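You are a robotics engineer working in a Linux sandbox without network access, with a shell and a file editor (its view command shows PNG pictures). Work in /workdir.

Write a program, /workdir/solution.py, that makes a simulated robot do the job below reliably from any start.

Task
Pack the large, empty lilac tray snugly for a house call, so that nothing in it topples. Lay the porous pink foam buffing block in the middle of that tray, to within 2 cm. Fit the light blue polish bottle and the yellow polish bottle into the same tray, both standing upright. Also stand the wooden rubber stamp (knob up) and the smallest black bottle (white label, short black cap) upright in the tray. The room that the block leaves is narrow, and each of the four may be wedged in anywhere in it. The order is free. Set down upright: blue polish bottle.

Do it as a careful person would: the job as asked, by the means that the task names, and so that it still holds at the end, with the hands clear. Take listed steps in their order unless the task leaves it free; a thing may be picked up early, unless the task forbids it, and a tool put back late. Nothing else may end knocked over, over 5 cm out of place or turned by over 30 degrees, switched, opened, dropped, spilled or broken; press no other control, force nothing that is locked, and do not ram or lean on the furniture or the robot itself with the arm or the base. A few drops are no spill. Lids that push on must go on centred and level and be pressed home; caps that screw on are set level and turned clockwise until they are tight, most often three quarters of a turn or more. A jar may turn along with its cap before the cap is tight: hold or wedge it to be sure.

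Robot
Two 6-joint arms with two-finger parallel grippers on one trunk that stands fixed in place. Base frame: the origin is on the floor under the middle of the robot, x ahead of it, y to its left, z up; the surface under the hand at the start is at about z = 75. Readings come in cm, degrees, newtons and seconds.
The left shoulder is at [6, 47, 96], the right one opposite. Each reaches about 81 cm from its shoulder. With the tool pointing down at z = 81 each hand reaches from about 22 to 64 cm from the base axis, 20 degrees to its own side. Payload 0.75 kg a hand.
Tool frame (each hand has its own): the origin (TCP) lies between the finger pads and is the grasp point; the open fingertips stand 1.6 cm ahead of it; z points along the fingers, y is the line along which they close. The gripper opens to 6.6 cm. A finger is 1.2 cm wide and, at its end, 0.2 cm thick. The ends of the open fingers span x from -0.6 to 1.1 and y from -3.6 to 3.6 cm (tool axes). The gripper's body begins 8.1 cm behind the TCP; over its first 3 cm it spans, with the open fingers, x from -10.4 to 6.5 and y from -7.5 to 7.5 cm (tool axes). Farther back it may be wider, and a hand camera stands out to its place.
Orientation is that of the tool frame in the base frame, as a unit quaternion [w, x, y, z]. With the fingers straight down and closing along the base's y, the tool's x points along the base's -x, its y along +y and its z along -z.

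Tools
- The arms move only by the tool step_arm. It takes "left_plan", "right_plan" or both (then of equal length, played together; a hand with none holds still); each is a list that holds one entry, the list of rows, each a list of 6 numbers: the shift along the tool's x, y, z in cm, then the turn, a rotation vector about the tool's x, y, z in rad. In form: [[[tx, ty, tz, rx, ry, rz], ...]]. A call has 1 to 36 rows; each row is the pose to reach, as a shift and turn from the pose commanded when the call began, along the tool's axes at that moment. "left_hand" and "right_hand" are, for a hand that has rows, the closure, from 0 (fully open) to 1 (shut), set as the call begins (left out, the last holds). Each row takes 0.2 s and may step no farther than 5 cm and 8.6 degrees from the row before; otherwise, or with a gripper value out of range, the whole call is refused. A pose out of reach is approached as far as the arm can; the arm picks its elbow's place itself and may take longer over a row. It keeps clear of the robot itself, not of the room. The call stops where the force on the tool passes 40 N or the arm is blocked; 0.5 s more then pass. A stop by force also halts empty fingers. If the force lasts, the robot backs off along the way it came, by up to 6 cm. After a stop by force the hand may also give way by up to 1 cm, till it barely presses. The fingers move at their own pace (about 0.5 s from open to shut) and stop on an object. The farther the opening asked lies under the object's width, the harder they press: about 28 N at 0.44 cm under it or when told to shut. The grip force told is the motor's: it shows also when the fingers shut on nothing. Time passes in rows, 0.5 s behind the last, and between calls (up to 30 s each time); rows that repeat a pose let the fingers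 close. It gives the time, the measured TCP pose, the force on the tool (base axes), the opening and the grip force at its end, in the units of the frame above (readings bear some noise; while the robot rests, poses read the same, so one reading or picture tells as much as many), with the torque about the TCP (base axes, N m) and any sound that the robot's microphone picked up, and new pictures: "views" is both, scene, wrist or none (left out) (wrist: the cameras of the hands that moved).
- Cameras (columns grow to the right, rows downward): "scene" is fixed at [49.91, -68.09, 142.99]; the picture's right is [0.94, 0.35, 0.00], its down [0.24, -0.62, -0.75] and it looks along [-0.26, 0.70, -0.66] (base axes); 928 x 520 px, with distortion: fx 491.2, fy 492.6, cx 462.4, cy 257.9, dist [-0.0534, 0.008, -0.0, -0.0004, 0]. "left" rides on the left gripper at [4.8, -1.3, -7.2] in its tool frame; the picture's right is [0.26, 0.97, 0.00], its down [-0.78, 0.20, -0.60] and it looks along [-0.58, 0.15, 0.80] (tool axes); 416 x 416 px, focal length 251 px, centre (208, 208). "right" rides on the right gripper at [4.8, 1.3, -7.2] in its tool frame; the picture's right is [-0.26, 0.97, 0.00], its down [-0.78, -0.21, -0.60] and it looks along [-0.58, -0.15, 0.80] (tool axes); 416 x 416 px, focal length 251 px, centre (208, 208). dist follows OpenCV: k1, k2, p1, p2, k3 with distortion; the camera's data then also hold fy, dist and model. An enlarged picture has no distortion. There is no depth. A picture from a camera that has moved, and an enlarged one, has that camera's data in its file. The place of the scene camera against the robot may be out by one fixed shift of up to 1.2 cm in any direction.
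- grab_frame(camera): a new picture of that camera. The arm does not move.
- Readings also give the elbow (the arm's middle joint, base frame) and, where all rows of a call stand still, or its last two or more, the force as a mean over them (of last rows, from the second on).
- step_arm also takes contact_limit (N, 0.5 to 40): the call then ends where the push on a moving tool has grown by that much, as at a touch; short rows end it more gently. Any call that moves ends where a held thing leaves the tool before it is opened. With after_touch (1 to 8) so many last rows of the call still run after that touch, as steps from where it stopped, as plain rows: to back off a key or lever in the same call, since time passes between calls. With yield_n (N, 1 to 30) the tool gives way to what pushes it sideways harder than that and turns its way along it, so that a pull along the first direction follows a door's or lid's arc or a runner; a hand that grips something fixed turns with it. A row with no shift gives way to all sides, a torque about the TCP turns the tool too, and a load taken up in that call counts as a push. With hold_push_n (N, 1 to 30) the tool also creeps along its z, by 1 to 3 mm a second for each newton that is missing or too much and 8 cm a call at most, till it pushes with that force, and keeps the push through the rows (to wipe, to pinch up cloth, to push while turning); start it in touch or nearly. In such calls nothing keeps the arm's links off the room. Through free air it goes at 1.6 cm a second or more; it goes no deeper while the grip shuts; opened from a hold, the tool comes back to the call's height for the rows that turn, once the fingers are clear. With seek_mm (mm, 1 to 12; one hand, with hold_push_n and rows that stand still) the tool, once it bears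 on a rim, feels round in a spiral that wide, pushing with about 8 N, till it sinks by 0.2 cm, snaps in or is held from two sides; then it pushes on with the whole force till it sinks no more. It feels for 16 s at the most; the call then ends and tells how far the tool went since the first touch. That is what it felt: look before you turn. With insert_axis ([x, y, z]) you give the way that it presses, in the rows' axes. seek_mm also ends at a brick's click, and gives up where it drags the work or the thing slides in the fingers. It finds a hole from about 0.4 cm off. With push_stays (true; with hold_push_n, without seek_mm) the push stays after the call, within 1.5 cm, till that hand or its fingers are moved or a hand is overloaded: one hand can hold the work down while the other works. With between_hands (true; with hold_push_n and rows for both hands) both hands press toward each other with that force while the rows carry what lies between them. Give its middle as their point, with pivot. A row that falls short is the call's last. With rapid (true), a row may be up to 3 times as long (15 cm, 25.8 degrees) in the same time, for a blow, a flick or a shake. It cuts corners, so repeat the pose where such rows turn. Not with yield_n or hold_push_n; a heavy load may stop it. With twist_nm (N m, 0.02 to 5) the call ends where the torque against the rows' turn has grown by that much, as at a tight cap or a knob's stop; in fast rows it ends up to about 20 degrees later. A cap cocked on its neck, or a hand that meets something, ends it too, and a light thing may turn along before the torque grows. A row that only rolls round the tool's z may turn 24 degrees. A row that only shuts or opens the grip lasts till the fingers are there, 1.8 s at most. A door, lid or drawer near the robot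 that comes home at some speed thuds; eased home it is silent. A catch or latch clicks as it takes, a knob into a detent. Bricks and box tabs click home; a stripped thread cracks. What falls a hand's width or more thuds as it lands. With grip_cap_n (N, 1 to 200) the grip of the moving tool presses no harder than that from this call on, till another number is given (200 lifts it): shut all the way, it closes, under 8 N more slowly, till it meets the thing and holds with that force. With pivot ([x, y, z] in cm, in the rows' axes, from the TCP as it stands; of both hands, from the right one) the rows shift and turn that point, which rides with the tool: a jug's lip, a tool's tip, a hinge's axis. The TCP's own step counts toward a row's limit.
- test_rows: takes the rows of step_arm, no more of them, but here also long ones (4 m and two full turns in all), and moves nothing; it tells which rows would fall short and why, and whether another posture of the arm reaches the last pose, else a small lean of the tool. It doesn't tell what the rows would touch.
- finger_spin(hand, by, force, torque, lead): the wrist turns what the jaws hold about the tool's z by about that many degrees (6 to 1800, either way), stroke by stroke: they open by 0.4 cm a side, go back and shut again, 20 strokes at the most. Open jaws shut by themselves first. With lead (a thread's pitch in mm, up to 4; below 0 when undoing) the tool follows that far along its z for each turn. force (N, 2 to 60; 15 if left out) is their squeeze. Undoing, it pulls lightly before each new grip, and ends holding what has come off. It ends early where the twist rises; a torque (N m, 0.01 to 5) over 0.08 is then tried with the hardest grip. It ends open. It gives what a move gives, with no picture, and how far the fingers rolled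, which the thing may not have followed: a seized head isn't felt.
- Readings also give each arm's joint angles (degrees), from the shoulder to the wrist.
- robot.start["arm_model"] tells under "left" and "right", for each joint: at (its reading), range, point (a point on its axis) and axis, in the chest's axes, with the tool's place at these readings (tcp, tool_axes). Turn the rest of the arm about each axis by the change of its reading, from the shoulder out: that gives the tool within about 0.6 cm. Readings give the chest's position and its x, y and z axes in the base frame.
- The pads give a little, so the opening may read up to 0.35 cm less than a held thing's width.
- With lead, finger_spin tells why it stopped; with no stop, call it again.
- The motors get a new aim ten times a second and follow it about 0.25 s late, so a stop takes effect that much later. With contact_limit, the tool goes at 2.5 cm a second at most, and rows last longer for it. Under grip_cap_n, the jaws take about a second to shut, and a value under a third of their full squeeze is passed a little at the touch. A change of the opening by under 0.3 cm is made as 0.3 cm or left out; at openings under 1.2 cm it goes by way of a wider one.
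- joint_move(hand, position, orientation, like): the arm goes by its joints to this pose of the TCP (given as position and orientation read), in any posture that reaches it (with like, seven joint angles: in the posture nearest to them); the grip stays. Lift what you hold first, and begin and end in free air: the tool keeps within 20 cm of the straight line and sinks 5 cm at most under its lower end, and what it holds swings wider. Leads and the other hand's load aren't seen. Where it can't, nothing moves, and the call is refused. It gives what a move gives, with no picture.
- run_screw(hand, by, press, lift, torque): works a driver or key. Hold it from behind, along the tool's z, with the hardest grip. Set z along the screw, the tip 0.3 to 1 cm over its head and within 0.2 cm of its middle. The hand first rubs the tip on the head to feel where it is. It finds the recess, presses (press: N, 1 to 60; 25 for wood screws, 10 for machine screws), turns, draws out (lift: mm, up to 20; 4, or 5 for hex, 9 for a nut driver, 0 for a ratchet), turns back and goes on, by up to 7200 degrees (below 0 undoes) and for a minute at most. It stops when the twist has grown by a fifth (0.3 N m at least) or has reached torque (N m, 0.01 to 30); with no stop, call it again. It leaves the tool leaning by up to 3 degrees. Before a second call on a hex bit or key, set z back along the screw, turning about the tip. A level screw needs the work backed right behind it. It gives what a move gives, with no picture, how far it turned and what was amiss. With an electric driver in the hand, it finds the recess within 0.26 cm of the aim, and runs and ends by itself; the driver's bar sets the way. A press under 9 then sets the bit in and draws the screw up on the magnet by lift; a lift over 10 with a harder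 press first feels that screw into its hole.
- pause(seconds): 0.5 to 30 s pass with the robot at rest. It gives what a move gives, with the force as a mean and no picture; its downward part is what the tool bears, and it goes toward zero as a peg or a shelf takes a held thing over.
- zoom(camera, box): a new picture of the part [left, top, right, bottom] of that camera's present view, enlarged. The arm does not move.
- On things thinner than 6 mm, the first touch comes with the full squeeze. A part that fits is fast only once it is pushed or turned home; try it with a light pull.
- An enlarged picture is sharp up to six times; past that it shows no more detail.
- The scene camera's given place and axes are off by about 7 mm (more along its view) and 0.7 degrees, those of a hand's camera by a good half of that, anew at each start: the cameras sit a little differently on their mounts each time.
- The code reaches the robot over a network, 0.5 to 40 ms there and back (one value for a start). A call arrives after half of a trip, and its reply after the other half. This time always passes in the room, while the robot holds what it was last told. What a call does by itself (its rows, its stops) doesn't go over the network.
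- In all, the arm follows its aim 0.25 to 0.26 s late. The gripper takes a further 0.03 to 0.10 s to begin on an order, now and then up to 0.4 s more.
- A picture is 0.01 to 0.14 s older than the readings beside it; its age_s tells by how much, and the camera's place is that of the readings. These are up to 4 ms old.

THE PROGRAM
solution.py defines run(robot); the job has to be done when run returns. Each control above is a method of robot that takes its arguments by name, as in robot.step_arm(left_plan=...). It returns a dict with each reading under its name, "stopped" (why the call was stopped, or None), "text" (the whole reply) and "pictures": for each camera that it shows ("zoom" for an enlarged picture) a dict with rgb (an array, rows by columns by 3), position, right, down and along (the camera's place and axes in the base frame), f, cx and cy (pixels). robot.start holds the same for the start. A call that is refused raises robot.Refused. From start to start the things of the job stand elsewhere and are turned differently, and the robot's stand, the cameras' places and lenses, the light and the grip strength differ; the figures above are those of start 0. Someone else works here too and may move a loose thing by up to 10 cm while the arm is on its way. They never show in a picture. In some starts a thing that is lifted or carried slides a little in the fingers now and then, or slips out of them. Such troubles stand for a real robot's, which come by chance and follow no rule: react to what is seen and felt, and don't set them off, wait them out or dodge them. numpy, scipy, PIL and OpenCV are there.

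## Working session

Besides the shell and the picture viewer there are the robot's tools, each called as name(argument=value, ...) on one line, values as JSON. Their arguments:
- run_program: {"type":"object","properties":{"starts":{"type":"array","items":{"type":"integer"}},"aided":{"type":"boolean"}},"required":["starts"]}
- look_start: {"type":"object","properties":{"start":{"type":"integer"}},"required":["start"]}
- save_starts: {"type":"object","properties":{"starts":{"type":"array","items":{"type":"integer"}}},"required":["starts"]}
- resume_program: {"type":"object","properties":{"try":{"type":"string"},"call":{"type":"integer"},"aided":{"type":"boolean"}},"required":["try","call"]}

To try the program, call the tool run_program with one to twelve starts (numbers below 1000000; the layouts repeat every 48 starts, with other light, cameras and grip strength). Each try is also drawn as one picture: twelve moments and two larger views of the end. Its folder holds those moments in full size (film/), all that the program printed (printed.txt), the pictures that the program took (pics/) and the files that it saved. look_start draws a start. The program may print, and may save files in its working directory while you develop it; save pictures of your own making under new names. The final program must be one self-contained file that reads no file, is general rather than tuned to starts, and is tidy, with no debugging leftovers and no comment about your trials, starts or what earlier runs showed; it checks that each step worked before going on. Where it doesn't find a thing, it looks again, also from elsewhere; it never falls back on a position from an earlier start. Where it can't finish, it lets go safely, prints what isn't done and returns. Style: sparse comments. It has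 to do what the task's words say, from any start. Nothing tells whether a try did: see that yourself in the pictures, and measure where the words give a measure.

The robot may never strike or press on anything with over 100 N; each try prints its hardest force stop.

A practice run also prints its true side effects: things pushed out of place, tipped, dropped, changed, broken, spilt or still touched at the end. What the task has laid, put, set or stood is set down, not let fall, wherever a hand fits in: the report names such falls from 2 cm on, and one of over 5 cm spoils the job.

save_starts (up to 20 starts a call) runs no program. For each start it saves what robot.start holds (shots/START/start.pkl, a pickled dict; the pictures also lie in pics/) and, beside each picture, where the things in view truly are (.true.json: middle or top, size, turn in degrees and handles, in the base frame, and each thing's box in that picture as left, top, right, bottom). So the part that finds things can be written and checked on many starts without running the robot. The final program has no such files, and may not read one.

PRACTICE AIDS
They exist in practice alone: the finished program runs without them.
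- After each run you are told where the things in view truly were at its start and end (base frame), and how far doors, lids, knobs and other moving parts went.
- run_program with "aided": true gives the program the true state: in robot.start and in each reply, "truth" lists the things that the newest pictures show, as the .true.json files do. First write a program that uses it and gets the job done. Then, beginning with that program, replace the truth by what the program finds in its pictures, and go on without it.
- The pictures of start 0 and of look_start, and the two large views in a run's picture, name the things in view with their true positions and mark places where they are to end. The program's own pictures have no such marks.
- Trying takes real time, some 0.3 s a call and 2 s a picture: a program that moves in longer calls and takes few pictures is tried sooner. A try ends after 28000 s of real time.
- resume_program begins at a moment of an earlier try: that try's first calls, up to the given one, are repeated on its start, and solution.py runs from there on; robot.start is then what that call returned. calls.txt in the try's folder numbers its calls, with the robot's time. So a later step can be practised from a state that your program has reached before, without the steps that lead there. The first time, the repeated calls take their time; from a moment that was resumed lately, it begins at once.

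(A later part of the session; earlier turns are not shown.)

```bash
cd /workdir; cat src/a_vision.py
```

```text
"""Pack the lilac tray: the block in the middle, three bottles and the stamp upright beside it.

Things are found by fitting their outlines to the pictures. Every grip and every set-down is
steered by the hand camera, which sees fingers, load and tray at once. Units: cm and rad.
"""
from contextlib import suppress
from copy import copy
from typing import NamedTuple

import cv2
import numpy as np
from numpy.linalg import inv, norm
from scipy.optimize import minimize
from scipy.spatial import ConvexHull
from scipy.spatial.transform import Rotation

TABLE = 75.0
BRINK = 18  # the front of the deck that the arms stand on
WORK_X, WORK_Y = (16, 52), (-50, 44)
FLOOR = 0.4
INNER = np.array([5.2, 4.2])
UP = np.array([0.0, 0.0, 1.0])


class Trouble(Exception):
    """A step did not work out."""


# ---------------------------------------------------------------- poses

def turn(vector):
    return cv2.Rodrigues(np.asarray(vector, float))[0]


def turn_of(R):
    return Rotation.from_matrix(R).as_rotvec()


def frame(p=(0, 0, 0), R=np.eye(3)):
    T = np.eye(4)
    T[:3, :3], T[:3, 3] = R, p
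    return T


def flat(x, y, z, yaw=0.0):
    return frame((x, y, z), turn(UP * yaw))


def apply(T, points):
    return np.asarray(points) @ T[:3, :3].T + T[:3, 3]


def about(pivot, R):
    return frame(pivot - R @ pivot, R)


def raised(T, height):
    return frame(UP * height) @ T


def yaw_of(T):
    return np.arctan2(T[1, 0], T[0, 0])


def lean_of(T):
    return np.arccos(np.clip(T[2, 2], -1, 1))


def wrap(angle, period=2 * np.pi):
    return (angle + period / 2) % period - period / 2


def righting(axis):
    """The shortest turn that points the axis up."""
    normal = np.cross(axis, UP)
    return turn(normal / (norm(normal) + 1e-12) * np.arctan2(norm(normal), axis[2]))


# ---------------------------------------------------------------- shapes

def lathe(profile):
    a = np.arange(32) * np.pi / 16
    return np.concatenate([np.c_[r * np.cos(a), r * np.sin(a), np.full(32, z)] for r, z in profile])


def slab(hx, hy, corner, levels):
    return np.array([[sx * (hx - corner + (corner - inset) * np.cos(a)),
                      sy * (hy - corner + (corner - inset) * np.sin(a)), z]
                     for inset, z in levels for sx in (1, -1) for sy in (1, -1)
                     for a in np.linspace(0, np.pi / 2, 4)])


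def box(xs, ys, zs):
    return np.array([[x, y, z] for x in xs for y in ys for z in zs], float)


class Shape:
    """Convex parts. `seen` tells how much each outline point counts as an edge.

    `light` weighs brightness against hue in an edge; None means that the edges are where pink ends.
    Above the height `rim`, a darker inside makes no edge of the first part: that is how a rim's inner edge looks.
    """

    def __init__(self, parts, seen=None, light=1.0, rim=np.inf):
        self.parts, self.seen, self.light, self.rim = parts, seen, light, rim
        self.points = np.concatenate(parts)
        self.planes = [np.unique(ConvexHull(p).equations.round(3), axis=0) for p in parts]

    def solids(self, T, margin=0.0):
        back = inv(T)
        return [planes @ back - [0, 0, 0, margin] for planes in self.planes]


def mirrored(parts, width):
    return [(np.array(p, float) + [0, width / 2, 0]) * [1, side, 1] for p in parts for side in (1, -1)]


def finger_tips(width):
    tip = np.r_[box((.75, -.24), (.01, .19), (1.6,)),
                [[1.4, .49, -3.5], [-2.02, .49, -3.5], [1.78, 2.42, -3.5], [-1.5, 2.42, -3.5]]]
    return Shape(mirrored([tip], width), seen=lambda X: X[:, 2] > -2)


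def fingers(width):
    blade = np.r_[box((.75, -.25), (0, .2), (1.6,)),
                  [[1.8, .7, -6.5], [-3.1, .7, -6.5], [2.4, 3.8, -6.5], [-2.2, 3.8, -6.5]]]
    return Shape(mirrored([blade, box((-2, 2.4), (.6, 4.8), (-5, -8))], width))


def block_face(width=2.52):
    """The block's pink top; it narrows in a grip."""
    return Shape([box((-4.5, 4.5), (-.44 * width, .44 * width), (2.49, 2.5))],
                 seen=lambda X: np.where(abs(X[:, 0]) > 4.49, 3, 1), light=None)


def side_on(shape):
    """The shape as seen from the side, where it looks a little slimmer and its ends best tell its distance."""
    low, high = shape.points[:, 2].min(), shape.points[:, 2].max()
    return Shape([part * [.975, .975, 1] for part in shape.parts],
                 seen=lambda X: np.where((X[:, 2] < low + .15) | (X[:, 2] > high - .25), 4, 1))


PALM = [box((-10.4, 6.5), (-7.5, 7.5), (-8.1, -11)), box((3, 7.6), (-3.6, 3.6), (-5.8, -10.5))]
DECK = Shape([box((-40, BRINK), (-62, 62), (78, 84))])
TRAY = Shape([slab(5.5, 4.5, .6, [(.13, 0), (0, .4), (0, 1.76), (.04, 1.8)])], light=.3, rim=1.7)
WALLS = Shape([box((5.2 * s, 5.5 * s), (-4.5, 4.5), (0, 1.8)) for s in (1, -1)]
              + [box((-5.5, 5.5), (4.2 * s, 4.5 * s), (0, 1.8)) for s in (1, -1)])
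BLOCK = Shape([slab(4.5, 1.26, .1, [(.05, 0), (0, .1), (0, 2.35), (.1, 2.44)]),
               slab(4.48, 1.15, .05, [(0, 2.48), (0, 2.5)])],
              seen=lambda X: (abs(X[:, 2] - 2.35) > .12) * np.where(abs(X[:, 0]) > 4.35, 3, 1), light=.5)
POLISH = Shape([lathe([(1.14, 0), (1.49, .25), (1.51, 2.6), (1.42, 3.1), (1.14, 3.5), (.8, 3.75)]),
                lathe([(.905, 3.82), (.775, 7.1), (.7, 7.2)])])
PRIMER = Shape([lathe([(.86, 0), (.99, .2), (.975, 3.3), (.9, 3.7), (.6, 3.95)]),
                lathe([(.79, 4.05), (.695, 6.7), (.63, 6.8)])], seen=lambda X: abs(X[:, 2] - 4) > .1)
STAMP = Shape([slab(1.14, 1.14, .25, [(.1, .36), (0, .48), (0, 1.49), (.1, 1.61)]),
               lathe([(.7, 1.61), (.54, 3.2)]),
               lathe([(.54, 3.2), (1, 4.6), (1.17, 5.2), (1.15, 5.7), (1.1, 6.1), (.81, 6.4), (.3, 6.6)])],
              seen=lambda X: abs(X[:, 2] - 3.2) > .05)
# Wood on wood gives a faint outline, so from near by the top of the base and the foot of the neck count too.
STAMP_FROM_ABOVE = Shape([slab(1.14, 1.14, .25, [(.1, .36), (0, .48), (0, 1.49)]),
                          slab(1.14, 1.14, .25, [(.03, 1.55), (.1, 1.61)]),
                          lathe([(.7, 1.65), (.54, 3.2)]), STAMP.parts[2]], seen=STAMP.seen)


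class Thing:
    """Footprint: a rectangle of these half sizes, grown by the radius. The origin is the middle of the foot.

    Colour: log red/green, log blue/green and log green of the coloured parts, each less the table's, and their spreads.
    """

    def __init__(self, name, shape, colour, spread, coloured=(0,), half=(0, 0), radius=0.0, period=None,
                 grip=0.0, width=0.0, force=0.0):
        self.name, self.shape, self.coloured = name, shape, coloured
        self.colour, self.spread = np.float32(colour), np.float32(spread)
        self.half, self.radius, self.period = np.array(half, float), radius, period
        self.grip, self.width, self.force = grip, width, force
        self.from_above = {BLOCK: block_face(), STAMP: STAMP_FROM_ABOVE}.get(shape, shape)
        self.from_side = shape if shape is BLOCK else side_on(shape)
        self.good = {STAMP: .68, BLOCK: .85, TRAY: .85}.get(shape, .78)
        self.height, self.thickness = shape.points[:, 2].max(), max(radius, half[1])
        self.pose = self.stood = None
        self.attempts, self.missed_at, self.may_lie = 0, [], False

    @property
    def toppled(self):
        return lean_of(self.pose) > .3

    @property
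    def closeup(self):
        return self.from_side if self.toppled else self.from_above


def make_things():
    polish = dict(radius=1.5, grip=5.9, width=1.8, force=18)
    return (Thing("tray", TRAY, (-.1, .38, .05), (.07, .12, .6), half=(5.5, 4.5), period=np.pi),
            Thing("buffing block", BLOCK, (.16, .37, .05), (.09, .12, .45), half=(4.5, 1.25), period=np.pi,
                  coloured=(1,), grip=2.4, width=2.5, force=7),
            Thing("blue bottle", POLISH, (-.39, .43, .05), (.14, .16, .45), **polish),
            Thing("yellow bottle", POLISH, (-.09, -.34, .2), (.09, .14, .45), **polish),
            Thing("stamp", STAMP, (0, -.08, 0), (.07, .1, .6), coloured=(0, 2), half=(1.18, 1.18),
                  period=np.pi / 2, grip=5.2, width=2.3, force=15),
            Thing("black bottle", PRIMER, (-.08, .13, -1.3), (.15, .18, .35), coloured=(1,), radius=1.0,
                  grip=5.9, width=1.6, force=18))


# ---------------------------------------------------------------- pictures

def camera_pose(picture):
    axes = np.array([picture["right"], picture["down"], picture["along"]], float).T
    return frame(picture["position"], Rotation.from_matrix(axes).as_matrix())


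class View:
    """A pinhole picture with the camera's pose."""

    def __init__(self, picture, pose=None):
        self.rgb, self.f = np.ascontiguousarray(picture["rgb"]), picture["f"]
        self.centre = np.array([picture["cx"], picture["cy"]]) - .5
        self.size = np.array(self.rgb.shape[1::-1])
        self.pose = camera_pose(picture) if pose is None else pose
        if "dist" in picture:
            K = np.array([[self.f, 0, self.centre[0]], [0, self.f, self.centre[1]], [0, 0, 1]])
            lens = K.copy()
            lens[1, 1] = picture.get("fy", self.f)
            self.rgb = cv2.undistort(self.rgb, lens, np.array(picture["dist"], float), None, K)
        self.soft = cv2.GaussianBlur(self.rgb.astype(np.float32), (0, 0), .7)
        self.lab = cv2.cvtColor(self.soft / 255, cv2.COLOR_RGB2Lab)
        self._slopes, self._tint = {}, None

    def channels(self, light):
        if light is None:
            return self.lab[..., 1:2] / (self.lab[..., :1] + 20) * np.float32([50, 0, 0])
        return self.lab * np.float32([light, 1, 1])

    def depth(self, points):
        return np.maximum((points - self.pose[:3, 3]) @ self.pose[:3, 2], .3)

    def pixels(self, points):
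        across = (points - self.pose[:3, 3]) @ self.pose[:3, :2]
        return across / self.depth(points)[..., None] * self.f + self.centre

    def contains(self, uv):
        return ((uv > 3) & (uv < self.size - 4)).all(-1)

    def rays(self, uv):
        return (uv - self.centre) / self.f @ self.pose[:3, :2].T + self.pose[:3, 2]

    def on_level(self, uv, z):
        rays = self.rays(uv)
        return self.pose[:3, 3] + rays * (z - self.pose[2, 3]) / np.minimum(rays[..., 2:], -.05)

    def covered(self, solids):
        """The pixels that show one of the solids or lie next to one."""
        uv = np.dstack(np.meshgrid(*(np.arange(1.5, side, 4) for side in self.size)))
        mask = hidden(self.pose[:3, 3] + 150 * self.rays(uv.reshape(-1, 2)), self.pose[:3, 3], solids)
        mask = cv2.resize(mask.reshape(uv.shape[:2]).astype(np.float32), self.rgb.shape[1::-1])
        return cv2.dilate(mask, np.ones((7, 7)))

    def slopes(self, light):
        """Edge strength across each of eight directions, from 0 to 1."""
        if light not in self._slopes:
            lab = cv2.GaussianBlur(self.channels(light), (0, 0), 1.0)
            gx, gy = cv2.Sobel(lab, -1, 1, 0) / 8, cv2.Sobel(lab, -1, 0, 1) / 8
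            g = np.array([norm(gx * np.cos(a) + gy * np.sin(a), axis=2) for a in np.arange(8) * np.pi / 8], np.float32)
            self._slopes[light] = g / (g + 1.5)
        return self._slopes[light]

    def tint(self):
        """Colours measured against the table's, which takes out the light and the camera's cast."""
        if self._tint is None:
            r, g, b = np.log(self.soft + 8).transpose(2, 0, 1)
            tint = np.dstack([r - g, b - g, g])
            uv = self.pixels(grid(WORK_X, WORK_Y, .7, TABLE))
            seen = lookup(tint, uv[self.contains(uv)])
            wood = seen[(seen[:, 0] > .08) & (seen[:, 1] < -.08)]
            self._tint = tint - np.median(wood if len(wood) > 20 else tint.reshape(-1, 3), 0)
        return self._tint

    def likeness(self, colour, spread):
        return np.exp(-.5 * (((self.tint() - colour) / spread) ** 2).sum(2) / 1.5)


def grid(xs, ys, step, z):
    return box(np.arange(xs[0], xs[1] + .01, step), np.arange(ys[0], ys[1] + .01, step), (z,))


def lookup(image, uv):
    uv = np.clip(uv.round().astype(int), 0, np.array(image.shape[1::-1]) - 1)
    return image[uv[..., 1], uv[..., 0]]


def hidden(points, eye, solids):
    """Which points have one of the convex solids between them and the eye."""
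    out = np.zeros(len(points), bool)
    for planes in solids:
        start, rate = points @ planes[:, :3].T + planes[:, 3], (eye - points) @ planes[:, :3].T
        t = -start / np.where(abs(rate) < 1e-9, 1e-9, rate)
        out |= np.where(rate <= -1e-9, t, 0).max(1, initial=0) < np.where(rate > -1e-9, t, 1).min(1, initial=1)
    return out


def outline(view, shape, T, solids=(), gap=3.0):
    """The visible outline: points in the shape's frame, outward picture normals, and their parts."""
    own, found = shape.solids(T, .02), []
    for k, part in enumerate(shape.parts):
        world = apply(T, part)
        uv, z = view.pixels(world), view.depth(world)
        i = cv2.convexHull(uv.astype(np.float32), returnPoints=False)[:, 0]
        j = np.roll(i, -1)
        edge = uv[j] - uv[i]
        length = norm(edge, axis=1) + 1e-9
        ends = np.r_[0, np.cumsum(length)]
        along = np.arange(gap / 2, min(ends[-1], 5000), gap)
        m = np.searchsorted(ends, along) - 1
        a = (along - ends[m]) / length[m]
        a = a * z[i[m]] / (a * z[i[m]] + (1 - a) * z[j[m]])
        X = part[i[m]] + a[:, None] * (part[j[m]] - part[i[m]])
        rows = np.c_[X, edge[m, ::-1] / length[m, None] * [1, -1], np.full(len(m), k)]
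        rows = rows.repeat(view.contains(view.pixels(apply(T, X))) * (shape.seen(X) if shape.seen else 1), axis=0)
        found.append(rows[~hidden(apply(T, rows[:, :3]), view.pose[:3, 3], [*own[:k], *own[k + 1:], *solids])])
    rows = np.concatenate(found)
    return rows[:, :3], rows[:, 3:5], rows[:, 5]


def edges(view, uv, normals, reach, light, lit):
    """Offset and strength of the likeliest edge along each normal."""
    t = np.arange(-reach - 1.5, reach + 1.6, .5)
    lines = uv[:, None] + t[None, :, None] * normals[:, None]
    side, image = normals[:, None, ::-1] * [1, -1], view.channels(light)
    profile = sum(cv2.remap(image, (lines + k * side).astype(np.float32), None, cv2.INTER_LINEAR,
                            borderMode=cv2.BORDER_REPLICATE) for k in (-1, 0, 1)) / 3
    fall, t = profile[:, :-4] - profile[:, 4:], t[2:-2]
    fall[lit, :, 0] = np.maximum(fall[lit, :, 0], 0)
    g = np.maximum(fall[..., 0] - .7, 0) if light is None else norm(fall, axis=2)
    peak = (g[:, 1:-1] >= g[:, :-2]) & (g[:, 1:-1] > g[:, 2:])
    k = (peak * np.sqrt(g[:, 1:-1]) * np.exp(-.5 * (t[1:-1] / reach) ** 2)).argmax(1) + 1
    a, b, c = (g[np.arange(len(k)), k + d] for d in (-1, 0, 1))
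    return t[k] + .25 * (a - c) / np.minimum(a - 2 * b + c, -1e-6) * peak.any(1), b * peak.any(1)


class Fit(NamedTuple):
    pose: np.ndarray
    match: float  # the share of the outline that lies on an edge
    doubt: float  # how unsure the lean still is


def refine(view, shape, T, guess, sigma, pivot, solids, reaches):
    """Pull the outline onto the edges. Sigma: how far the guess may shift, and turn about the pivot."""
    weight, anchor = np.asarray(sigma, float) ** -2, apply(inv(guess), pivot)
    for reach in reaches:
        X, normals, part = outline(view, shape, T, solids)
        if len(X) < 10:
            return Fit(T, 0, np.inf)
        P, centre = apply(T, X), apply(T, anchor)
        uv = view.pixels(P)
        offset, strength = edges(view, uv, normals, reach, shape.light, (part == 0) & (X[:, 2] > shape.rim))
        pull = (normals @ view.pose[:3, :2].T * view.f
                - ((uv - view.centre) * normals).sum(1)[:, None] * view.pose[:3, 2]) / view.depth(P)[:, None]
        J = np.c_[pull, np.cross(P - centre, pull)]
        moved, step = np.r_[centre - pivot, turn_of(T[:3, :3] @ guess[:3, :3].T)], np.zeros(6)
        for _ in range(4):
            w = strength / (strength + 4) / (1 + ((offset - J @ step) / (.3 * reach)) ** 2) ** 2
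            variance = inv(J.T @ (J * w[:, None]) + np.diag(weight))
            step = variance @ (J.T @ (w * offset) - moved * weight)
        T = frame(step[:3]) @ about(centre, turn(step[3:])) @ T
    match = np.exp(-.5 * ((offset - J @ step) / .8) ** 2) * np.clip((strength - 1) / 3, 0, 1)
    return Fit(T, match.mean(), np.sqrt(variance[[3, 4], [3, 4]].max()))


def edge_scores(view, slopes, uv, normals, radius):
    """How well the outline lies on edges, for each shift in the picture within the radius."""
    steps = np.arange(-radius, radius + 1, max(1.5, radius / 25))
    shifts = np.stack(np.meshgrid(steps, steps), -1).reshape(-1, 1, 2)
    bins = (np.arctan2(normals[:, 1], normals[:, 0]) / np.pi * 8).round().astype(int) % 8
    at = np.clip((uv + shifts).round().astype(int), 0, view.size - 1)
    return shifts, (slopes[bins, at[..., 1], at[..., 0]] * view.contains(at)).mean(1)


def fit(view, shape, guess, sigma, solids=(), pivot=None, tries=10, enough=.85):
    """Refine from several beginnings and give the best fit.

    Most lie around the guess. Some lie nearer than the best so far, as an outline may catch on an inner edge.
    """
    sigma, pivot = np.asarray(sigma, float), guess[:3, 3] if pivot is None else pivot
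    rng, best, best_score = np.random.default_rng(0), Fit(guess, 0, np.inf), -np.inf
    full = len(outline(view, shape, guess, solids)[0])
    for k in range(tries if full >= 10 else 0):
        d = rng.normal(size=6) * sigma * [.5, .5, 1, .7, .7, 1] * (k > 1)
        T = frame(d[:3]) @ about(pivot, turn(d[3:])) @ guess
        X, normals, _ = outline(view, shape, T, solids, gap=5)
        if k % 4 == 3:
            T = frame(rng.uniform(.04, .08) * (view.pose - best.pose)[:3, 3]) @ best.pose
        elif k and len(X) > 5:
            P = apply(T, X)
            scale, slopes = view.depth(P).mean() / view.f, view.slopes(shape.light)
            shifts, scores = edge_scores(view, slopes, view.pixels(P), normals, 2.5 * sigma[0] / scale)
            T = frame(view.pose[:3, :2] @ shifts[scores.argmax(), 0] * scale) @ T
        reaches = (14, 10, 7, 5, 4, 3, 2, 2) if k % 3 == 2 or shape.light is None else (6, 5, 4, 3, 2, 2)
        T, match, doubt = refine(view, shape, T, guess, sigma, pivot, solids, reaches)
        moved = np.r_[apply(T @ inv(guess), pivot) - pivot, turn_of(T[:3, :3] @ guess[:3, :3].T)] / sigma
        score = match * min(1, len(outline(view, shape, T, solids)[0]) / (.7 * full)) - .003 * moved @ moved
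        if score > best_score:
            best, best_score = Fit(T, match, doubt), score
        if best_score > enough:
            break
    return best


def colour_points(view, thing, T, solids=()):
    """For each coloured part that shows, picture points just inside and just outside it."""
    X, normals, part = outline(view, thing.shape, T, solids, gap=4)
    uv, inset = view.pixels(apply(T, X)), normals * .45 * view.f / view.depth(T[:3, 3])
    return [((uv - inset)[part == k], (uv + inset)[part == k]) for k in thing.coloured if (part == k).sum() > 3]


def colour_match(view, thing, T, solids=()):
    """How much the outline has the thing's colour inside and, unless that is the table's too, not outside."""
    like = view.likeness(thing.colour, thing.spread)
    return max(0, min((lookup(like, inside).mean() - lookup(like, outside).mean() * (thing.shape is not STAMP)
                       for inside, outside in colour_points(view, thing, T, solids)), default=0))


def attitudes(thing, lying):
    """Ways the thing can rest on a level surface at the origin."""
    if lying:
        rest = frame(UP * thing.thickness, turn([0, np.pi / 2, 0])) @ frame(-UP * thing.height / 2)
        return [flat(0, 0, 0, a) @ rest for a in np.arange(24) * np.pi / 12]
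    count = 1 if thing.period is None else 4 if thing.period < 2 else 18
    return [flat(0, 0, 0, k * (thing.period or 0) / count) for k in range(count)]


def proposals(view, thing, places, lying, clear, tile=5.0):
    """Poses near the places at which edges and colours suggest the thing, the likeliest first."""
    like = view.likeness(thing.colour, thing.spread) * clear
    slopes = view.slopes(thing.shape.light)
    slopes = (slopes - .7 * np.roll(slopes, 4, axis=0)) * clear
    found = []
    for place in places:
        middle = place + UP * (1 if lying else thing.height / 2)
        centre, scale = view.pixels(middle), view.f / view.depth(middle)
        near = lookup(like, centre + grid((-5, 5), (-5, 5), .5, 0)[:, :2] * scale)
        if not view.contains(centre) or (near > .3).sum() < 3:
            continue
        for attitude in attitudes(thing, lying):
            T = frame(place) @ attitude
            X, normals, _ = outline(view, thing.shape, T, gap=max(2, scale / 2.5))
            points = colour_points(view, thing, T)
            if len(X) < 10 or not points:
                continue
            inside, outside = np.concatenate(points, axis=1)
            shifts, scores = edge_scores(view, slopes, view.pixels(apply(T, X)), normals, .65 * tile * scale)
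            scores += .5 * lookup(like, inside[::2] + shifts).mean(1)
            scores -= .5 * lookup(like, outside[::2] + shifts).mean(1) * (thing.shape is not STAMP)
            moves = view.on_level(centre + shifts[:, 0], middle[2]) - middle
            scores -= abs(moves).max(1) > .7 * tile
            found.append((scores.max(), frame(moves[scores.argmax()]) @ T))
    return [T for _, T in sorted(found, key=lambda option: -option[0])]


def detect(view, thing, places, lying=False, solids=(), unlikely=(), slack=.01):
    """Search the tiles around the places for the thing; gives its pose and a score."""
    clear = 1 - .5 * view.covered([planes for planes in solids if planes is not DECK.planes[0]])

    def rated(T, tries):
        T, match, _ = fit(view, thing.shape, T, [1, 1, 15 * slack, slack, slack, .25], solids, None, tries)
        shown = lookup(clear, view.pixels(apply(T, outline(view, thing.shape, T, solids)[0])))
        share = view.contains(view.pixels(apply(T, thing.shape.points))).mean() * len(shown)
        share /= max(25, len(outline(view, thing.shape, T)[0]))
        return T, (match * min(1, share / .6) * min(1, colour_match(view, thing, T, solids) / .3)
                   * shown.sum() / max(1, len(shown)) * .8 ** sum(norm(T[:2, 3] - p[:2]) < 2.2 for p in unlikely))

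    def spread_out(poses, alike, count):
        chosen = []
        for T in poses:
            if len(chosen) < count and sum(norm((T - other)[:3, 3]) < 3 for other in chosen) < alike:
                chosen.append(T)
        return chosen

    poses = spread_out(proposals(view, thing, places, lying, clear), 3, 24)
    found = sorted((rated(T, 1) for T in poses), key=lambda option: -option[1])
    if found and found[0][1] < thing.good:
        found += [rated(T, 6) for T in spread_out([T for T, _ in found], 1, 4) + spread_out(poses, 1, 3)]
    return max(found, key=lambda option: option[1], default=(None, 0.0))
```

```bash
cd /workdir; cat src/b_arm.py; sed -n 1,330p src/c_job.py
```

```text
# ---------------------------------------------------------------- arms

JOINTS = [0, 1, 3, 4, 5, 6]
OPEN = 6.6
DOUBT = .06
FRICTION = np.radians([.12, 1.13, .47, .15, .22, .2])


def pointing(heading, tilt=0.0):
    """The tool pointing down, then tilted toward the heading; its camera trails."""
    return turn(UP * heading) @ turn([0, np.pi - tilt, 0])


def twist(T):
    return np.r_[T[:3, 3], turn_of(T[:3, :3])]


def apart(A, B):
    return norm(twist(inv(A) @ B) * [1, 1, 1, 30, 30, 30])


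class Arm:
    """Moves to true tool poses: allows for joint friction and for the error of the readings."""

    def __init__(self, robot, side):
        self.robot, self.side = robot, side
        model = robot.start["arm_model"][side]
        chest = frame(robot.start["chest position"], np.array(robot.start["chest axes"]).T)
        self.zero, self.limits = np.radians(model["at"])[JOINTS], np.radians(model["range"])[JOINTS].T
        self.points = apply(chest, model["point"])[JOINTS]
        self.axes = np.array([chest[:3, :3] @ model["axis"][j] / norm(model["axis"][j]) for j in JOINTS])
        self.home = chest @ frame(model["tcp"], Rotation.from_matrix(np.transpose(model["tool_axes"])).as_matrix())
        self.shoulder, self.wrist = self.points[1], apply(inv(self.home), self.points[4])
        self.upper, self.fore = norm(self.points[[1, 4]] - self.points[2], axis=1)
        self.rest = frame(self.shoulder * [1, .85, 1] + [22, 0, 8], pointing(0))
        self.skew, self.shift, self.doubt = np.eye(3), np.zeros(3), DOUBT
        self.friction, self.sag = FRICTION, np.zeros(6)
        self.load = self.held = None
        self.read(robot.start)
        self.aim = self.q
        self.mount = inv(self.pose) @ camera_pose(robot.start["pictures"][side])

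    def forward(self, q):
        """Tool pose as read, and its Jacobian."""
        T, axes, points = np.eye(4), [], []
        for axis, point, angle in zip(self.axes, self.points, q - self.zero):
            axes.append(T[:3, :3] @ axis)
            points.append(apply(T, point))
            T = T @ about(point, turn(axis * angle))
        T = T @ self.home
        return T, np.r_[np.cross(axes, T[:3, 3] - points).T, np.transpose(axes)]

    def true(self, q):
        T = self.forward(q)[0]
        return frame(T[:3, 3] + self.shift, self.skew @ T[:3, :3])

    def as_read(self, T):
        return frame(T[:3, 3] - self.shift, self.skew.T @ T[:3, :3])

    @property
    def pose(self):
        return self.true(self.q)

    def correct(self, T):
        """Take it that the tool is truly at T."""
        read = self.forward(self.q)[0]
        self.skew, self.shift = T[:3, :3] @ read[:3, :3].T, T[:3, 3] - read[:3, 3]
        if self.load:
            self.load.pose = T @ self.held

    def bearing(self, T):
        """Distance and direction of the wrist from the shoulder, and the tool's heading against that."""
        out = apply(T, self.wrist) - self.shoulder
        direction = np.arctan2(out[1], out[0])
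        return norm(out), direction, wrap(np.arctan2(-T[0, 1], T[1, 1]) - direction)

    def solve(self, T, q=None):
        """Joint angles for a tool pose, or None."""
        T = self.as_read(T)
        if q is None:
            swing, roll = np.subtract(self.bearing(T)[1:], self.bearing(self.home)[1:])
            q = self.zero + self.axes[:, 2] * [swing, 0, 0, 0, 0, roll]
        for _ in range(25):
            F, J = self.forward(q)
            error = np.r_[T[:3, 3] - F[:3, 3], turn_of(T[:3, :3] @ F[:3, :3].T)]
            if abs(error).max() < 1e-3:
                return q if (q > self.limits[0] + .03).all() and (q < self.limits[1] - .03).all() else None
            step = np.linalg.lstsq(J, error, rcond=None)[0]
            q = q + step / max(1, abs(step).max() / .4)
        return None

    def bend(self, T):
        """The angle between the forearm and the tool."""
        out = apply(T, self.wrist) - self.shoulder
        reach, level = norm(out), np.cross(UP, out)
        dip = np.arccos(min(1, (self.fore ** 2 + reach ** 2 - self.upper ** 2) / (2 * self.fore * reach)))
        return np.arccos(np.clip(T[:3, 2] @ turn(level / norm(level) * dip) @ out / reach, -1, 1))

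    def strain(self, T):
        """A cost for working near the ends of the arm's range, or with the wrist too straight to turn every way."""
        T = self.as_read(T)
        reach, _, roll = self.bearing(T)
        return ((max(0, reach - 51) / 3.5) ** 2 + 100 * max(0, reach - 58.3) + .1 * roll ** 2
                + 30 * max(0, abs(roll) - 2.6) + 50 * max(0, .45 - self.bend(T)) ** 2)

    def read(self, reply):
        q = np.radians(reply[self.side + "_joint angles"])[JOINTS]
        T, J = self.forward(q)
        rounding = reply[self.side + "_position"] - T[:3, 3]
        self.q = q + J[:3].T @ np.linalg.solve(J[:3] @ J[:3].T + 300 * np.eye(3), rounding)
        self.width = reply[self.side + "_width"]

    def step(self, rows, **options):
        """Play the rows; gives False if one of them fell short."""
        try:
            reply = self.robot.step_arm(**{self.side + "_plan": [np.array(rows).tolist()]}, **options)
        except self.robot.Refused as refusal:
            raise Trouble(f"a move of the {self.side} arm was refused: {refusal}")
        self.read(reply)
        if self.load:
            self.load.pose = self.pose @ self.held
        if reply["stopped"]:
            self.aim = self.q
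            raise Trouble(f"the {self.side} arm was stopped: {reply['stopped']}")
        return "out of reach" not in reply["text"]

    def between(self, a, b):
        """Joint aims after a up to b, none more than a row from the one before."""
        jump = twist(inv(self.forward(a)[0]) @ self.forward(b)[0])
        if norm(jump[:3]) < 4.7 and norm(jump[3:]) < .14:
            return [b]
        return self.between(a, (a + b) / 2) + self.between((a + b) / 2, b)

    def move(self, T, pace=2.0, touching=False):
        """Go in a straight line, aiming each joint past its goal by what friction will hold back."""
        begin, q, lag = self.pose, self.q, self.aim - self.sag - self.q
        goal = self.solve(T, q) if apart(begin, T) < 15 else None
        goal = self.solve(T) if goal is None else goal
        if goal is None:
            raise Trouble(f"the {self.side} arm cannot reach {T[:3, 3].round()}")
        travel, before = goal - q, lag
        self.doubt = min(DOUBT, self.doubt + .04 * abs(travel).max() ** 2)
        count = int(max(norm(T[:3, 3] - begin[:3, 3]) / pace, abs(travel).max() / .08)) + 2
        aims = [self.aim]
        for u in (1 - np.cos(np.pi * np.arange(1, count + 1) / count)) / 2:
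            blend = self.q + u * travel
            ahead = self.solve(frame(begin[:3, 3] + u * (T - begin)[:3, 3], self.true(blend)[:3, :3]), blend)
            ahead = blend if ahead is None or abs(ahead - blend).max() > .5 else ahead
            rate = (ahead - q) * count if count > 2 else travel
            way = np.sign(rate) * (abs(rate) > .001)
            q, lag = ahead, np.where(way, way * self.friction, lag)
            aims += self.between(aims[-1], q + lag + self.sag)
        for k in range(1, len(aims), 30):
            back, part = inv(self.forward(self.aim)[0]), aims[k:k + 30]
            reached = self.step([twist(back @ self.forward(a)[0]) for a in part + part[-1:]])
            self.aim = part[-1]
            if not reached and apart(self.true(self.aim), self.true(self.q + self.sag)) > 2.5:
                self.aim = self.q + self.sag
                raise Trouble(f"the {self.side} arm does not get to {T[:3, 3].round()}")
        if not touching:
            miss, short = (goal - self.q) * abs(way), abs(travel).max() < .25
            turned_back = short * (way * before < -.5 * self.friction) * (abs(travel) > .012)
            self.friction = np.clip(self.friction + .15 * way * miss * turned_back, .6 * FRICTION, 1.6 * FRICTION)
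            self.sag = np.clip(self.sag + miss * (.6 if short else 1), -.06, .06)

    def jaws(self, width, force=15):
        self.step(np.zeros((7 if width == 0 else 3, 6)), grip_cap_n=force,
                  **{self.side + "_hand": float(np.clip(1 - width / OPEN, 0, 1))})

    def view(self):
        return View(self.robot.grab_frame(camera=self.side)["pictures"][self.side], self.pose @ self.mount)

    def calibrate(self):
        """Find how the camera sits against the fingers, from two openings."""
        for width, spread in ((OPEN, .4), (3.0, .2)):
            self.jaws(width)
            view = self.view()
            view.pose = self.mount
            T, match, _ = fit(view, finger_tips(self.width), np.eye(4), [spread] * 3 + [.005] * 3, tries=30, enough=.9)
            if match > .6:
                self.mount = inv(T) @ self.mount
        self.jaws(OPEN)

    def sees(self, T, points, solids):
        """Which points the camera would see with the tool at T."""
        camera = T @ self.mount
        local = apply(inv(camera), points)
        return (abs(local[:, :2]).max(1) < .8 * local[:, 2]) & ~hidden(points, camera[:3, 3], solids)

    def solids(self):
        return fingers(self.width).solids(self.pose, .05)


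# ---------------------------------------------------------------- room in the tray

# Places (x, y, yaw) in the tray for the block, two polish bottles, the stamp and the black bottle.
LAYOUT = np.array([[.21, -.83, -.151], [.03, 2.34, 0], [3.34, 1.84, 0], [-3.03, 2.64, 0], [-3.84, -2.84, 0]])
SIGNS = np.array([[1, 1], [1, -1], [-1, -1], [-1, 1]])


def spin(yaw):
    return np.array([[np.cos(yaw), -np.sin(yaw)], [np.sin(yaw), np.cos(yaw)]])


def on_floor(place):
    return flat(place[0], place[1], FLOOR, place[2])


def corners(thing, place):
    return place[:2] + (SIGNS * thing.half) @ spin(place[2]).T


def distances(points, thing, place):
    out = abs((points - place[:2]) @ spin(place[2])) - thing.half
    return norm(np.maximum(out, 0), axis=1) + np.minimum(out.max(1), 0) - thing.radius


def gaps(free, fixed):
    """The gaps from each free thing to the walls and to every other thing."""
    found, others = [], dict(fixed)
    for a, here in free.items():
        found += list((INNER - abs(corners(a, here))).min(0) - a.radius)
        found += [min(distances(corners(a, here), b, there).min() - a.radius,
                      distances(corners(b, there), a, here).min() - b.radius) for b, there in others.items()]
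        others[a] = here
    return np.array(found)


def arrange(free, fixed):
    """Shift the places that are still free so that the narrowest gap is as wide as can be."""
    first = np.array(list(free.values()))

    def tightness(x):
        places = dict(zip(free, first + x.reshape(-1, 3) * [1, 1, .25]))
        astray = sum(max(0, norm(p[:2]) - 1.1) ** 2 for thing, p in places.items() if thing.half[0] > 3)
        return .05 * np.logaddexp.reduce(-gaps(places, fixed) / .05) + .01 * x @ x + astray

    x = minimize(tightness, np.zeros(first.size), method="L-BFGS-B", options=dict(maxiter=30)).x
    return dict(zip(free, first + x.reshape(-1, 3) * [1, 1, .25]))


# ---------------------------------------------------------------- the job

CARRY = 10.2
HOVER = TABLE + 12.5
ATTEMPTS = 8
SURE = .7
SWEEP = grid((26, 42), (-40, 32), 16, TABLE)[[0, 1, 2, 3, 4, 9, 8, 7, 6, 5]]
RIMS = np.r_[box(np.linspace(-5, 5, 11), (-4.5, 4.5), (1.8,)), box((-5.5, 5.5), np.linspace(-4, 4, 11), (1.8,))]
# Heights of the load's foot on the way into the tray, each with the error that is allowed there.
DESCENT = ((CARRY - FLOOR, .45), (4.5, .22), (3, .17), (1.8, .17), (.5, .25))
# By how much a fit may fall short, by how much another has to be better, and the drops, swings and tries for that.
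SLIPS = ((.06, .04, [(0, 0, 20)]), (.06, .06, box((.8, 1.5, 2.2, 2.8), (0,), (6,))),
         (.17, .12, box((0, 1.6), (-1.4, -1.05, -.7, -.35, .35, .7, 1.05, 1.4), (5,))))


def hover(T):
    return raised(T, max(6.5, HOVER - T[2, 3]))


def backed(arm, T):
    """The tool drawn up and back, so that its camera still sees the same place, but not over the deck."""
    back = np.clip((T[:3, 0] * 2.5 - T[:3, 2] * 1.1 * (hover(T) - T)[2, 3]) * [1, 1, 0], -6, 6)
    back[0] = max(back[0], min(0, BRINK - (T @ arm.mount)[0, 3]))
    poses = [frame(back * share) @ hover(T) for share in (1, .6, .3, 0)]
    return next((P for P in poses if arm.strain(P) < 9 and arm.solve(P) is not None), poses[-1])


def turns(thing, T):
    """The turns about its own axis that leave the thing the same; if it is toppled, the one with its y level."""
    angles = np.arange(0, 6.28, thing.period or np.pi / 12)
    if lean_of(T) > .3:
        angles = [np.arctan2(-T[2, 1], -T[2, 0])]
    return [flat(0, 0, 0, a) for a in angles]


def grasps(thing):
    """Tool poses in the thing's frame, each with a cost. A slim thing that is toppled may be taken by its foot too."""
    if thing.toppled:
        ways = [(thing.grip, tilt) for tilt in (56, 63, 72, 90, 110, 125)]
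        ways += [(1.1, tilt) for tilt in (72, 90, 108, 125) if 2 * thing.thickness < thing.width + .6]
        return [(frame((min(-.3, thing.thickness - 1.9), 0, grip), pointing(0, np.radians(tilt)) @ turn(UP * roll)),
                 roll / 2) for grip, tilt in ways for roll in (0, np.pi)]
    headings = np.arange(6) * np.pi / 12 if thing.shape is STAMP else [0]
    return [(frame(UP * thing.grip, pointing(heading, tilt)) @ frame((-.2, 0, 0)), 4 * tilt ** 2)
            for tilt in np.radians([0, 12, 22, 32]) for heading in headings]


def surface(thing, T):
    """Points all over a thing."""
    if thing.shape is TRAY:
        return apply(T, RIMS)
    return apply(T, np.concatenate([np.r_[p[::3], (p[::3] + p[::-3]) / 2] for p in thing.shape.parts]))


def clearance(hand, T, points, furniture):
    """About how far the hand at T stays from the points and the table, and its body from the furniture."""
    def distance(shape, points):
        return min((points @ planes[:, :3].T + planes[:, 3]).max(1).min() for planes in shape.planes)

    body = apply(T, hand.points[hand.points[:, 2] < 0])
    return min(distance(hand, apply(inv(T), points)), distance(furniture, body),
               apply(T, hand.points)[:, 2].min() - TABLE + .7, body[:, 2].min() - TABLE)


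class Job:
    def __init__(self, robot):
        self.robot = robot
        self.tray, *self.items = make_things()
        self.block = self.items[0]
        self.arms = [Arm(robot, side) for side in ("left", "right")]
        self.overview = View(robot.start["pictures"]["scene"])
        self.slots, self.packed = {}, {}
        self.ground = self.furniture = None

    def others(self, thing):
        return {other: other.pose for other in (self.tray, *self.items)
                if other is not thing and other.pose is not None}

    def in_tray(self, place):
        return self.tray.pose @ on_floor(place)

    def place_of(self, T):
        T = inv(self.tray.pose) @ T
        return np.array([T[0, 3], T[1, 3], yaw_of(T)])

    def over_tray(self, T):
        return self.tray.pose is not None and (abs(self.place_of(T)[:2]) < INNER).all()

    def set_pose(self, thing, T):
        thing.pose = T
        for other, place in self.packed.items():
            other.pose = self.in_tray(place)

    # ---- seeing

    def in_the_way(self, thing, arm=None):
        """The solids that may hide the thing; for the tray, not what is in it."""
        solids = DECK.planes + (arm.solids() if arm else [])
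        for other, T in self.others(thing).items():
            if thing is not self.tray or arm and other is arm.load or not self.over_tray(T):
                solids += (WALLS if other is self.tray else other.shape).solids(T, .08)
        return solids

    def shows(self, arm, view, thing, points=35):
        return len(outline(view, thing.shape, thing.pose, self.in_the_way(thing, arm))[0]) >= points

    def fit_filled(self, view, sigma, solids, pivot, tries):
        """Fit the tray as one with what is packed, which hides its rim but shows its lean; then by the rim alone."""
        places = {thing: on_floor(place) for thing, place in self.packed.items()}
        parts = [apply(P, part) for thing, P in places.items() for part in thing.from_above.parts]
        whole = Shape(TRAY.parts + parts, light=.5, rim=TRAY.rim)
        T, _, doubt = fit(view, whole, self.tray.pose, sigma, solids, pivot, tries, .78)
        solids = sum((thing.shape.solids(T @ P, .08) for thing, P in places.items()), solids)
        rim = refine(view, TRAY, T, T, [.15, .15, .07, .003, .003, .02], pivot, solids, (8, 6, 4, 3, 2, 2))
        return rim._replace(doubt=doubt)

    def sight(self, arm, view, thing, spread):
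        """Fit a resting thing near its known place. As it rests level, it also shows how the hand leans."""
        known, tcp, solids = thing.pose, arm.pose[:3, 3], self.in_the_way(thing, arm)
        pivot = apply(known, UP * thing.height / 2) if thing.toppled else np.r_[known[:2, 3], tcp[2]]

        def attempt(guess, shift, lean):
            yaw = min(.25, .15 * shift) if thing.period else .005
            height, yaw = (1, .15) if thing.toppled else (min(shift, .7), yaw)
            sigma, tries = [shift, shift, height, lean, lean, yaw], int(6 + 10 * shift)
            if thing is self.tray and self.packed:
                return self.fit_filled(view, sigma, solids, pivot, tries)
            return fit(view, thing.closeup, guess, sigma, solids, pivot, tries, thing.good + .08)

        found = attempt(known, spread, DOUBT if thing.toppled else arm.doubt)
        if found.match < thing.good:
            wider = attempt(known, spread + .6, 1.3 * DOUBT)
            found = wider if wider.match > found.match + .1 else found
        if thing.toppled and spread >= 1 and thing is not self.block:
            end_for_end = attempt(about(pivot, turn(UP * np.pi)) @ known, spread, DOUBT)
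            found = end_for_end if end_for_end.match > found.match + .03 else found
        T, match, doubt = found
        if match < thing.good - .2 or spread >= 1 and colour_match(view, thing, T, solids) < .06:
            arm.doubt = DOUBT
            return False
        if not thing.toppled:
            fix = about(tcp, righting(T[:3, 2]))
            fix[2, 3] += TABLE + FLOOR * (thing is not self.tray and self.over_tray(T)) - (fix @ T)[2, 3]
            arm.correct(fix @ arm.pose)
            if match > thing.good:
                arm.doubt = min(DOUBT, 1.3 * doubt)
            view.pose, T = fix @ view.pose, fix @ T
        self.set_pose(thing, T)
        return True

    def search(self, view, thing, around=None, arm=None):
        """Search a picture for the thing, standing or else lying; gives its pose and a score."""
        places = grid(WORK_X, WORK_Y, 5, TABLE)
        if around is not None:
            places = grid((-10, 10), (-10, 10), 5, TABLE) + around * [1, 1, 0]
        taken = [T[:3, 3] for other, T in self.others(thing).items() if self.tray not in (other, thing)]
        unlikely, solids = 2 * taken + thing.missed_at, self.in_the_way(thing, arm)
        slack = max(.02, arm.doubt) if arm else .01
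        T, score = detect(view, thing, places, False, solids, unlikely, slack)
        found = [(T if T is None else flat(T[0, 3], T[1, 3], TABLE, yaw_of(T)), score)]
        if score < SURE and thing.height > 3 and thing.may_lie:
            found.append(detect(view, thing, places, True, solids, unlikely, slack))
        return max(found, key=lambda option: option[1])

    def spot(self, arm, view, thing, around, enough=.6):
        """Find a thing anywhere around a place in a hand's picture."""
        T, score = self.search(view, thing, around, arm)
        if score > enough:
            self.set_pose(thing, T)
        return score > enough and self.sight(arm, view, thing, 1.0)

    def seek(self, arm, view, thing):
        """Find a thing at its known place in a hand's picture, or else around it."""
        return self.sight(arm, view, thing, 1.3) or self.spot(arm, view, thing, thing.pose[:3, 3])

    def lookout(self, point, distance, swing=0.0):
        """Take a hand's picture of a point on the table; gives the arm and the view."""
        options = []
        for arm in self.arms:
            heading = arm.bearing(frame(point, pointing(0)))[1] + swing
            for tilt in (0, .2, .4, .6):
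                T = frame([*point[:2], TABLE], pointing(heading, tilt)) @ frame((2, 0, -distance))
                if arm.solve(T) is not None and arm.sees(T, np.array([point - [2, 0, 0]]), DECK.planes)[0]:
                    options.append((arm.strain(T) + 3 * tilt ** 2, arm, T))
        if not options:
            return None, None
        _, arm, T = min(options, key=lambda option: option[0])
        self.park(self.other(arm))
        arm.move(T, 3)
        return arm, arm.view()

    def vantage(self, arm, T):
        """A pose beside T, turned the same way, from which the camera sees the most of the tray past the load."""
        rims, jaws, options = apply(self.tray.pose, RIMS * [1.15, 1.15, 1]), fingers(arm.width), []
        for shift in grid((-14, 14), (-14, 14), 2, 0):
            P = frame(shift) @ T
            if P[0, 3] >= min(T[0, 3], BRINK + 6):
                solids = jaws.solids(P, .3) + arm.load.shape.solids(P @ arm.held, .3) + DECK.planes
                options.append((norm(shift) / 60 + arm.strain(P) / 40 - arm.sees(P, rims, solids).mean(), P))
        return next((P for _, P in sorted(options, key=lambda option: option[0]) if arm.solve(P) is not None), T)

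    def guesses(self, thing):
        """Where to look for a thing, and from which side: its last place, the scene camera's hint, then everywhere."""
        last = [] if thing.pose is None else [thing.pose[:3, 3]]
        yield from ((point, 0) for point in last)
        for arm in self.arms:
            self.park(arm)
        picture = self.robot.grab_frame(camera="scene")["pictures"]["scene"]
        T, score = self.search(View(picture, self.overview.pose), thing)
        if score > .35 and all(norm(T[:3, 3] - point) > 3 for point in last):
            yield T[:3, 3], 0
        yield from ((point, swing) for point in last for swing in (1.4, -1.4))
        yield from ((point, 0) for point in SWEEP)

    def find(self, thing):
        for enough in (.6, .5):
            for point, swing in self.guesses(thing):
                arm, view = self.lookout(point, 21, swing)
                if view and self.spot(arm, view, thing, point, enough):
                    return
            thing.may_lie = True
            thing.missed_at.clear()
        thing.attempts += ATTEMPTS // 2
        raise Trouble(f"the {thing.name} is not to be seen")

    def sight_load(self, arm, view):
        """Measure how the load sits in the fingers; if not as before, try it slid down, and then swung."""
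        thing, tool = arm.load, arm.pose
        if arm.width < .5 * thing.width:
            raise Trouble(f"the {thing.name} is not in the fingers")
        shape = block_face(arm.width + .08) if thing is self.block else thing.from_above
        shape = thing.from_side if abs(arm.held[2, 2]) < .7 else shape
        own = copy(view)
        own.pose = arm.mount
        solids = [planes @ tool for planes in self.in_the_way(thing, arm)]
        sigma = np.array([.12, .08, .3, .012, .04, .04 if thing.period else .003])

        def slipped(drop, swing, tries):
            guess = frame(R=turn([0, swing, 0])) @ frame(-drop * tool[2, :3]) @ arm.held
            return fit(own, shape, guess, sigma * [3, 2, 2, 2, 4, 3], solids, np.zeros(3), int(tries))

        found = fit(own, shape, arm.held, sigma, solids, np.zeros(3), 4, thing.good)
        for short, margin, slips in SLIPS:
            if found.match < thing.good - short:
                other = max((slipped(*slip) for slip in slips), key=lambda option: option.match)
                found = other if other.match > found.match + margin else found
        seen = found.match > thing.good - .2
        if seen:
            arm.held = found.pose
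        thing.pose = tool @ arm.held
        return seen

    def sight_packed(self, arm, view, spread=.15):
        """Measure where the packed things stand; gives those that are seen to stand on the tray's floor."""
        seen = set()
        for thing in [thing for thing in self.packed if self.shows(arm, view, thing)]:
            sigma = [spread, spread, .02, .003, .003, .3 * spread if thing.period else .003]
            solids = self.in_the_way(thing, arm)
            T, match, _ = fit(view, thing.closeup, thing.pose, sigma, solids, None, int(25 * spread), thing.good)
            if match > min(.55, thing.good - .16):
                change, trust = self.place_of(T) - self.packed[thing], .6 if spread < .2 else .9
                self.packed[thing] = self.packed[thing] + trust * np.r_[change[:2], wrap(change[2])]
                thing.pose = self.in_tray(self.packed[thing])
                seen.add(thing)
        return seen

    def look_at_tray(self, swing=0.0):
        for _ in range(3):
            if self.tray.pose is not None:
                arm, view = self.lookout(self.tray.pose[:3, 3], 15.5, swing)
                if view and self.seek(arm, view, self.tray):
                    return arm, view
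                swing = 0
            self.find(self.tray)
        raise Trouble("the tray is not to be seen from above")

    def inspect(self):
        """Look into the tray from several sides; what is not seen well placed there has to be packed again."""
        unseen = set(self.packed)
        for swing in (0, 1.2, -1.2, 2.2):
```

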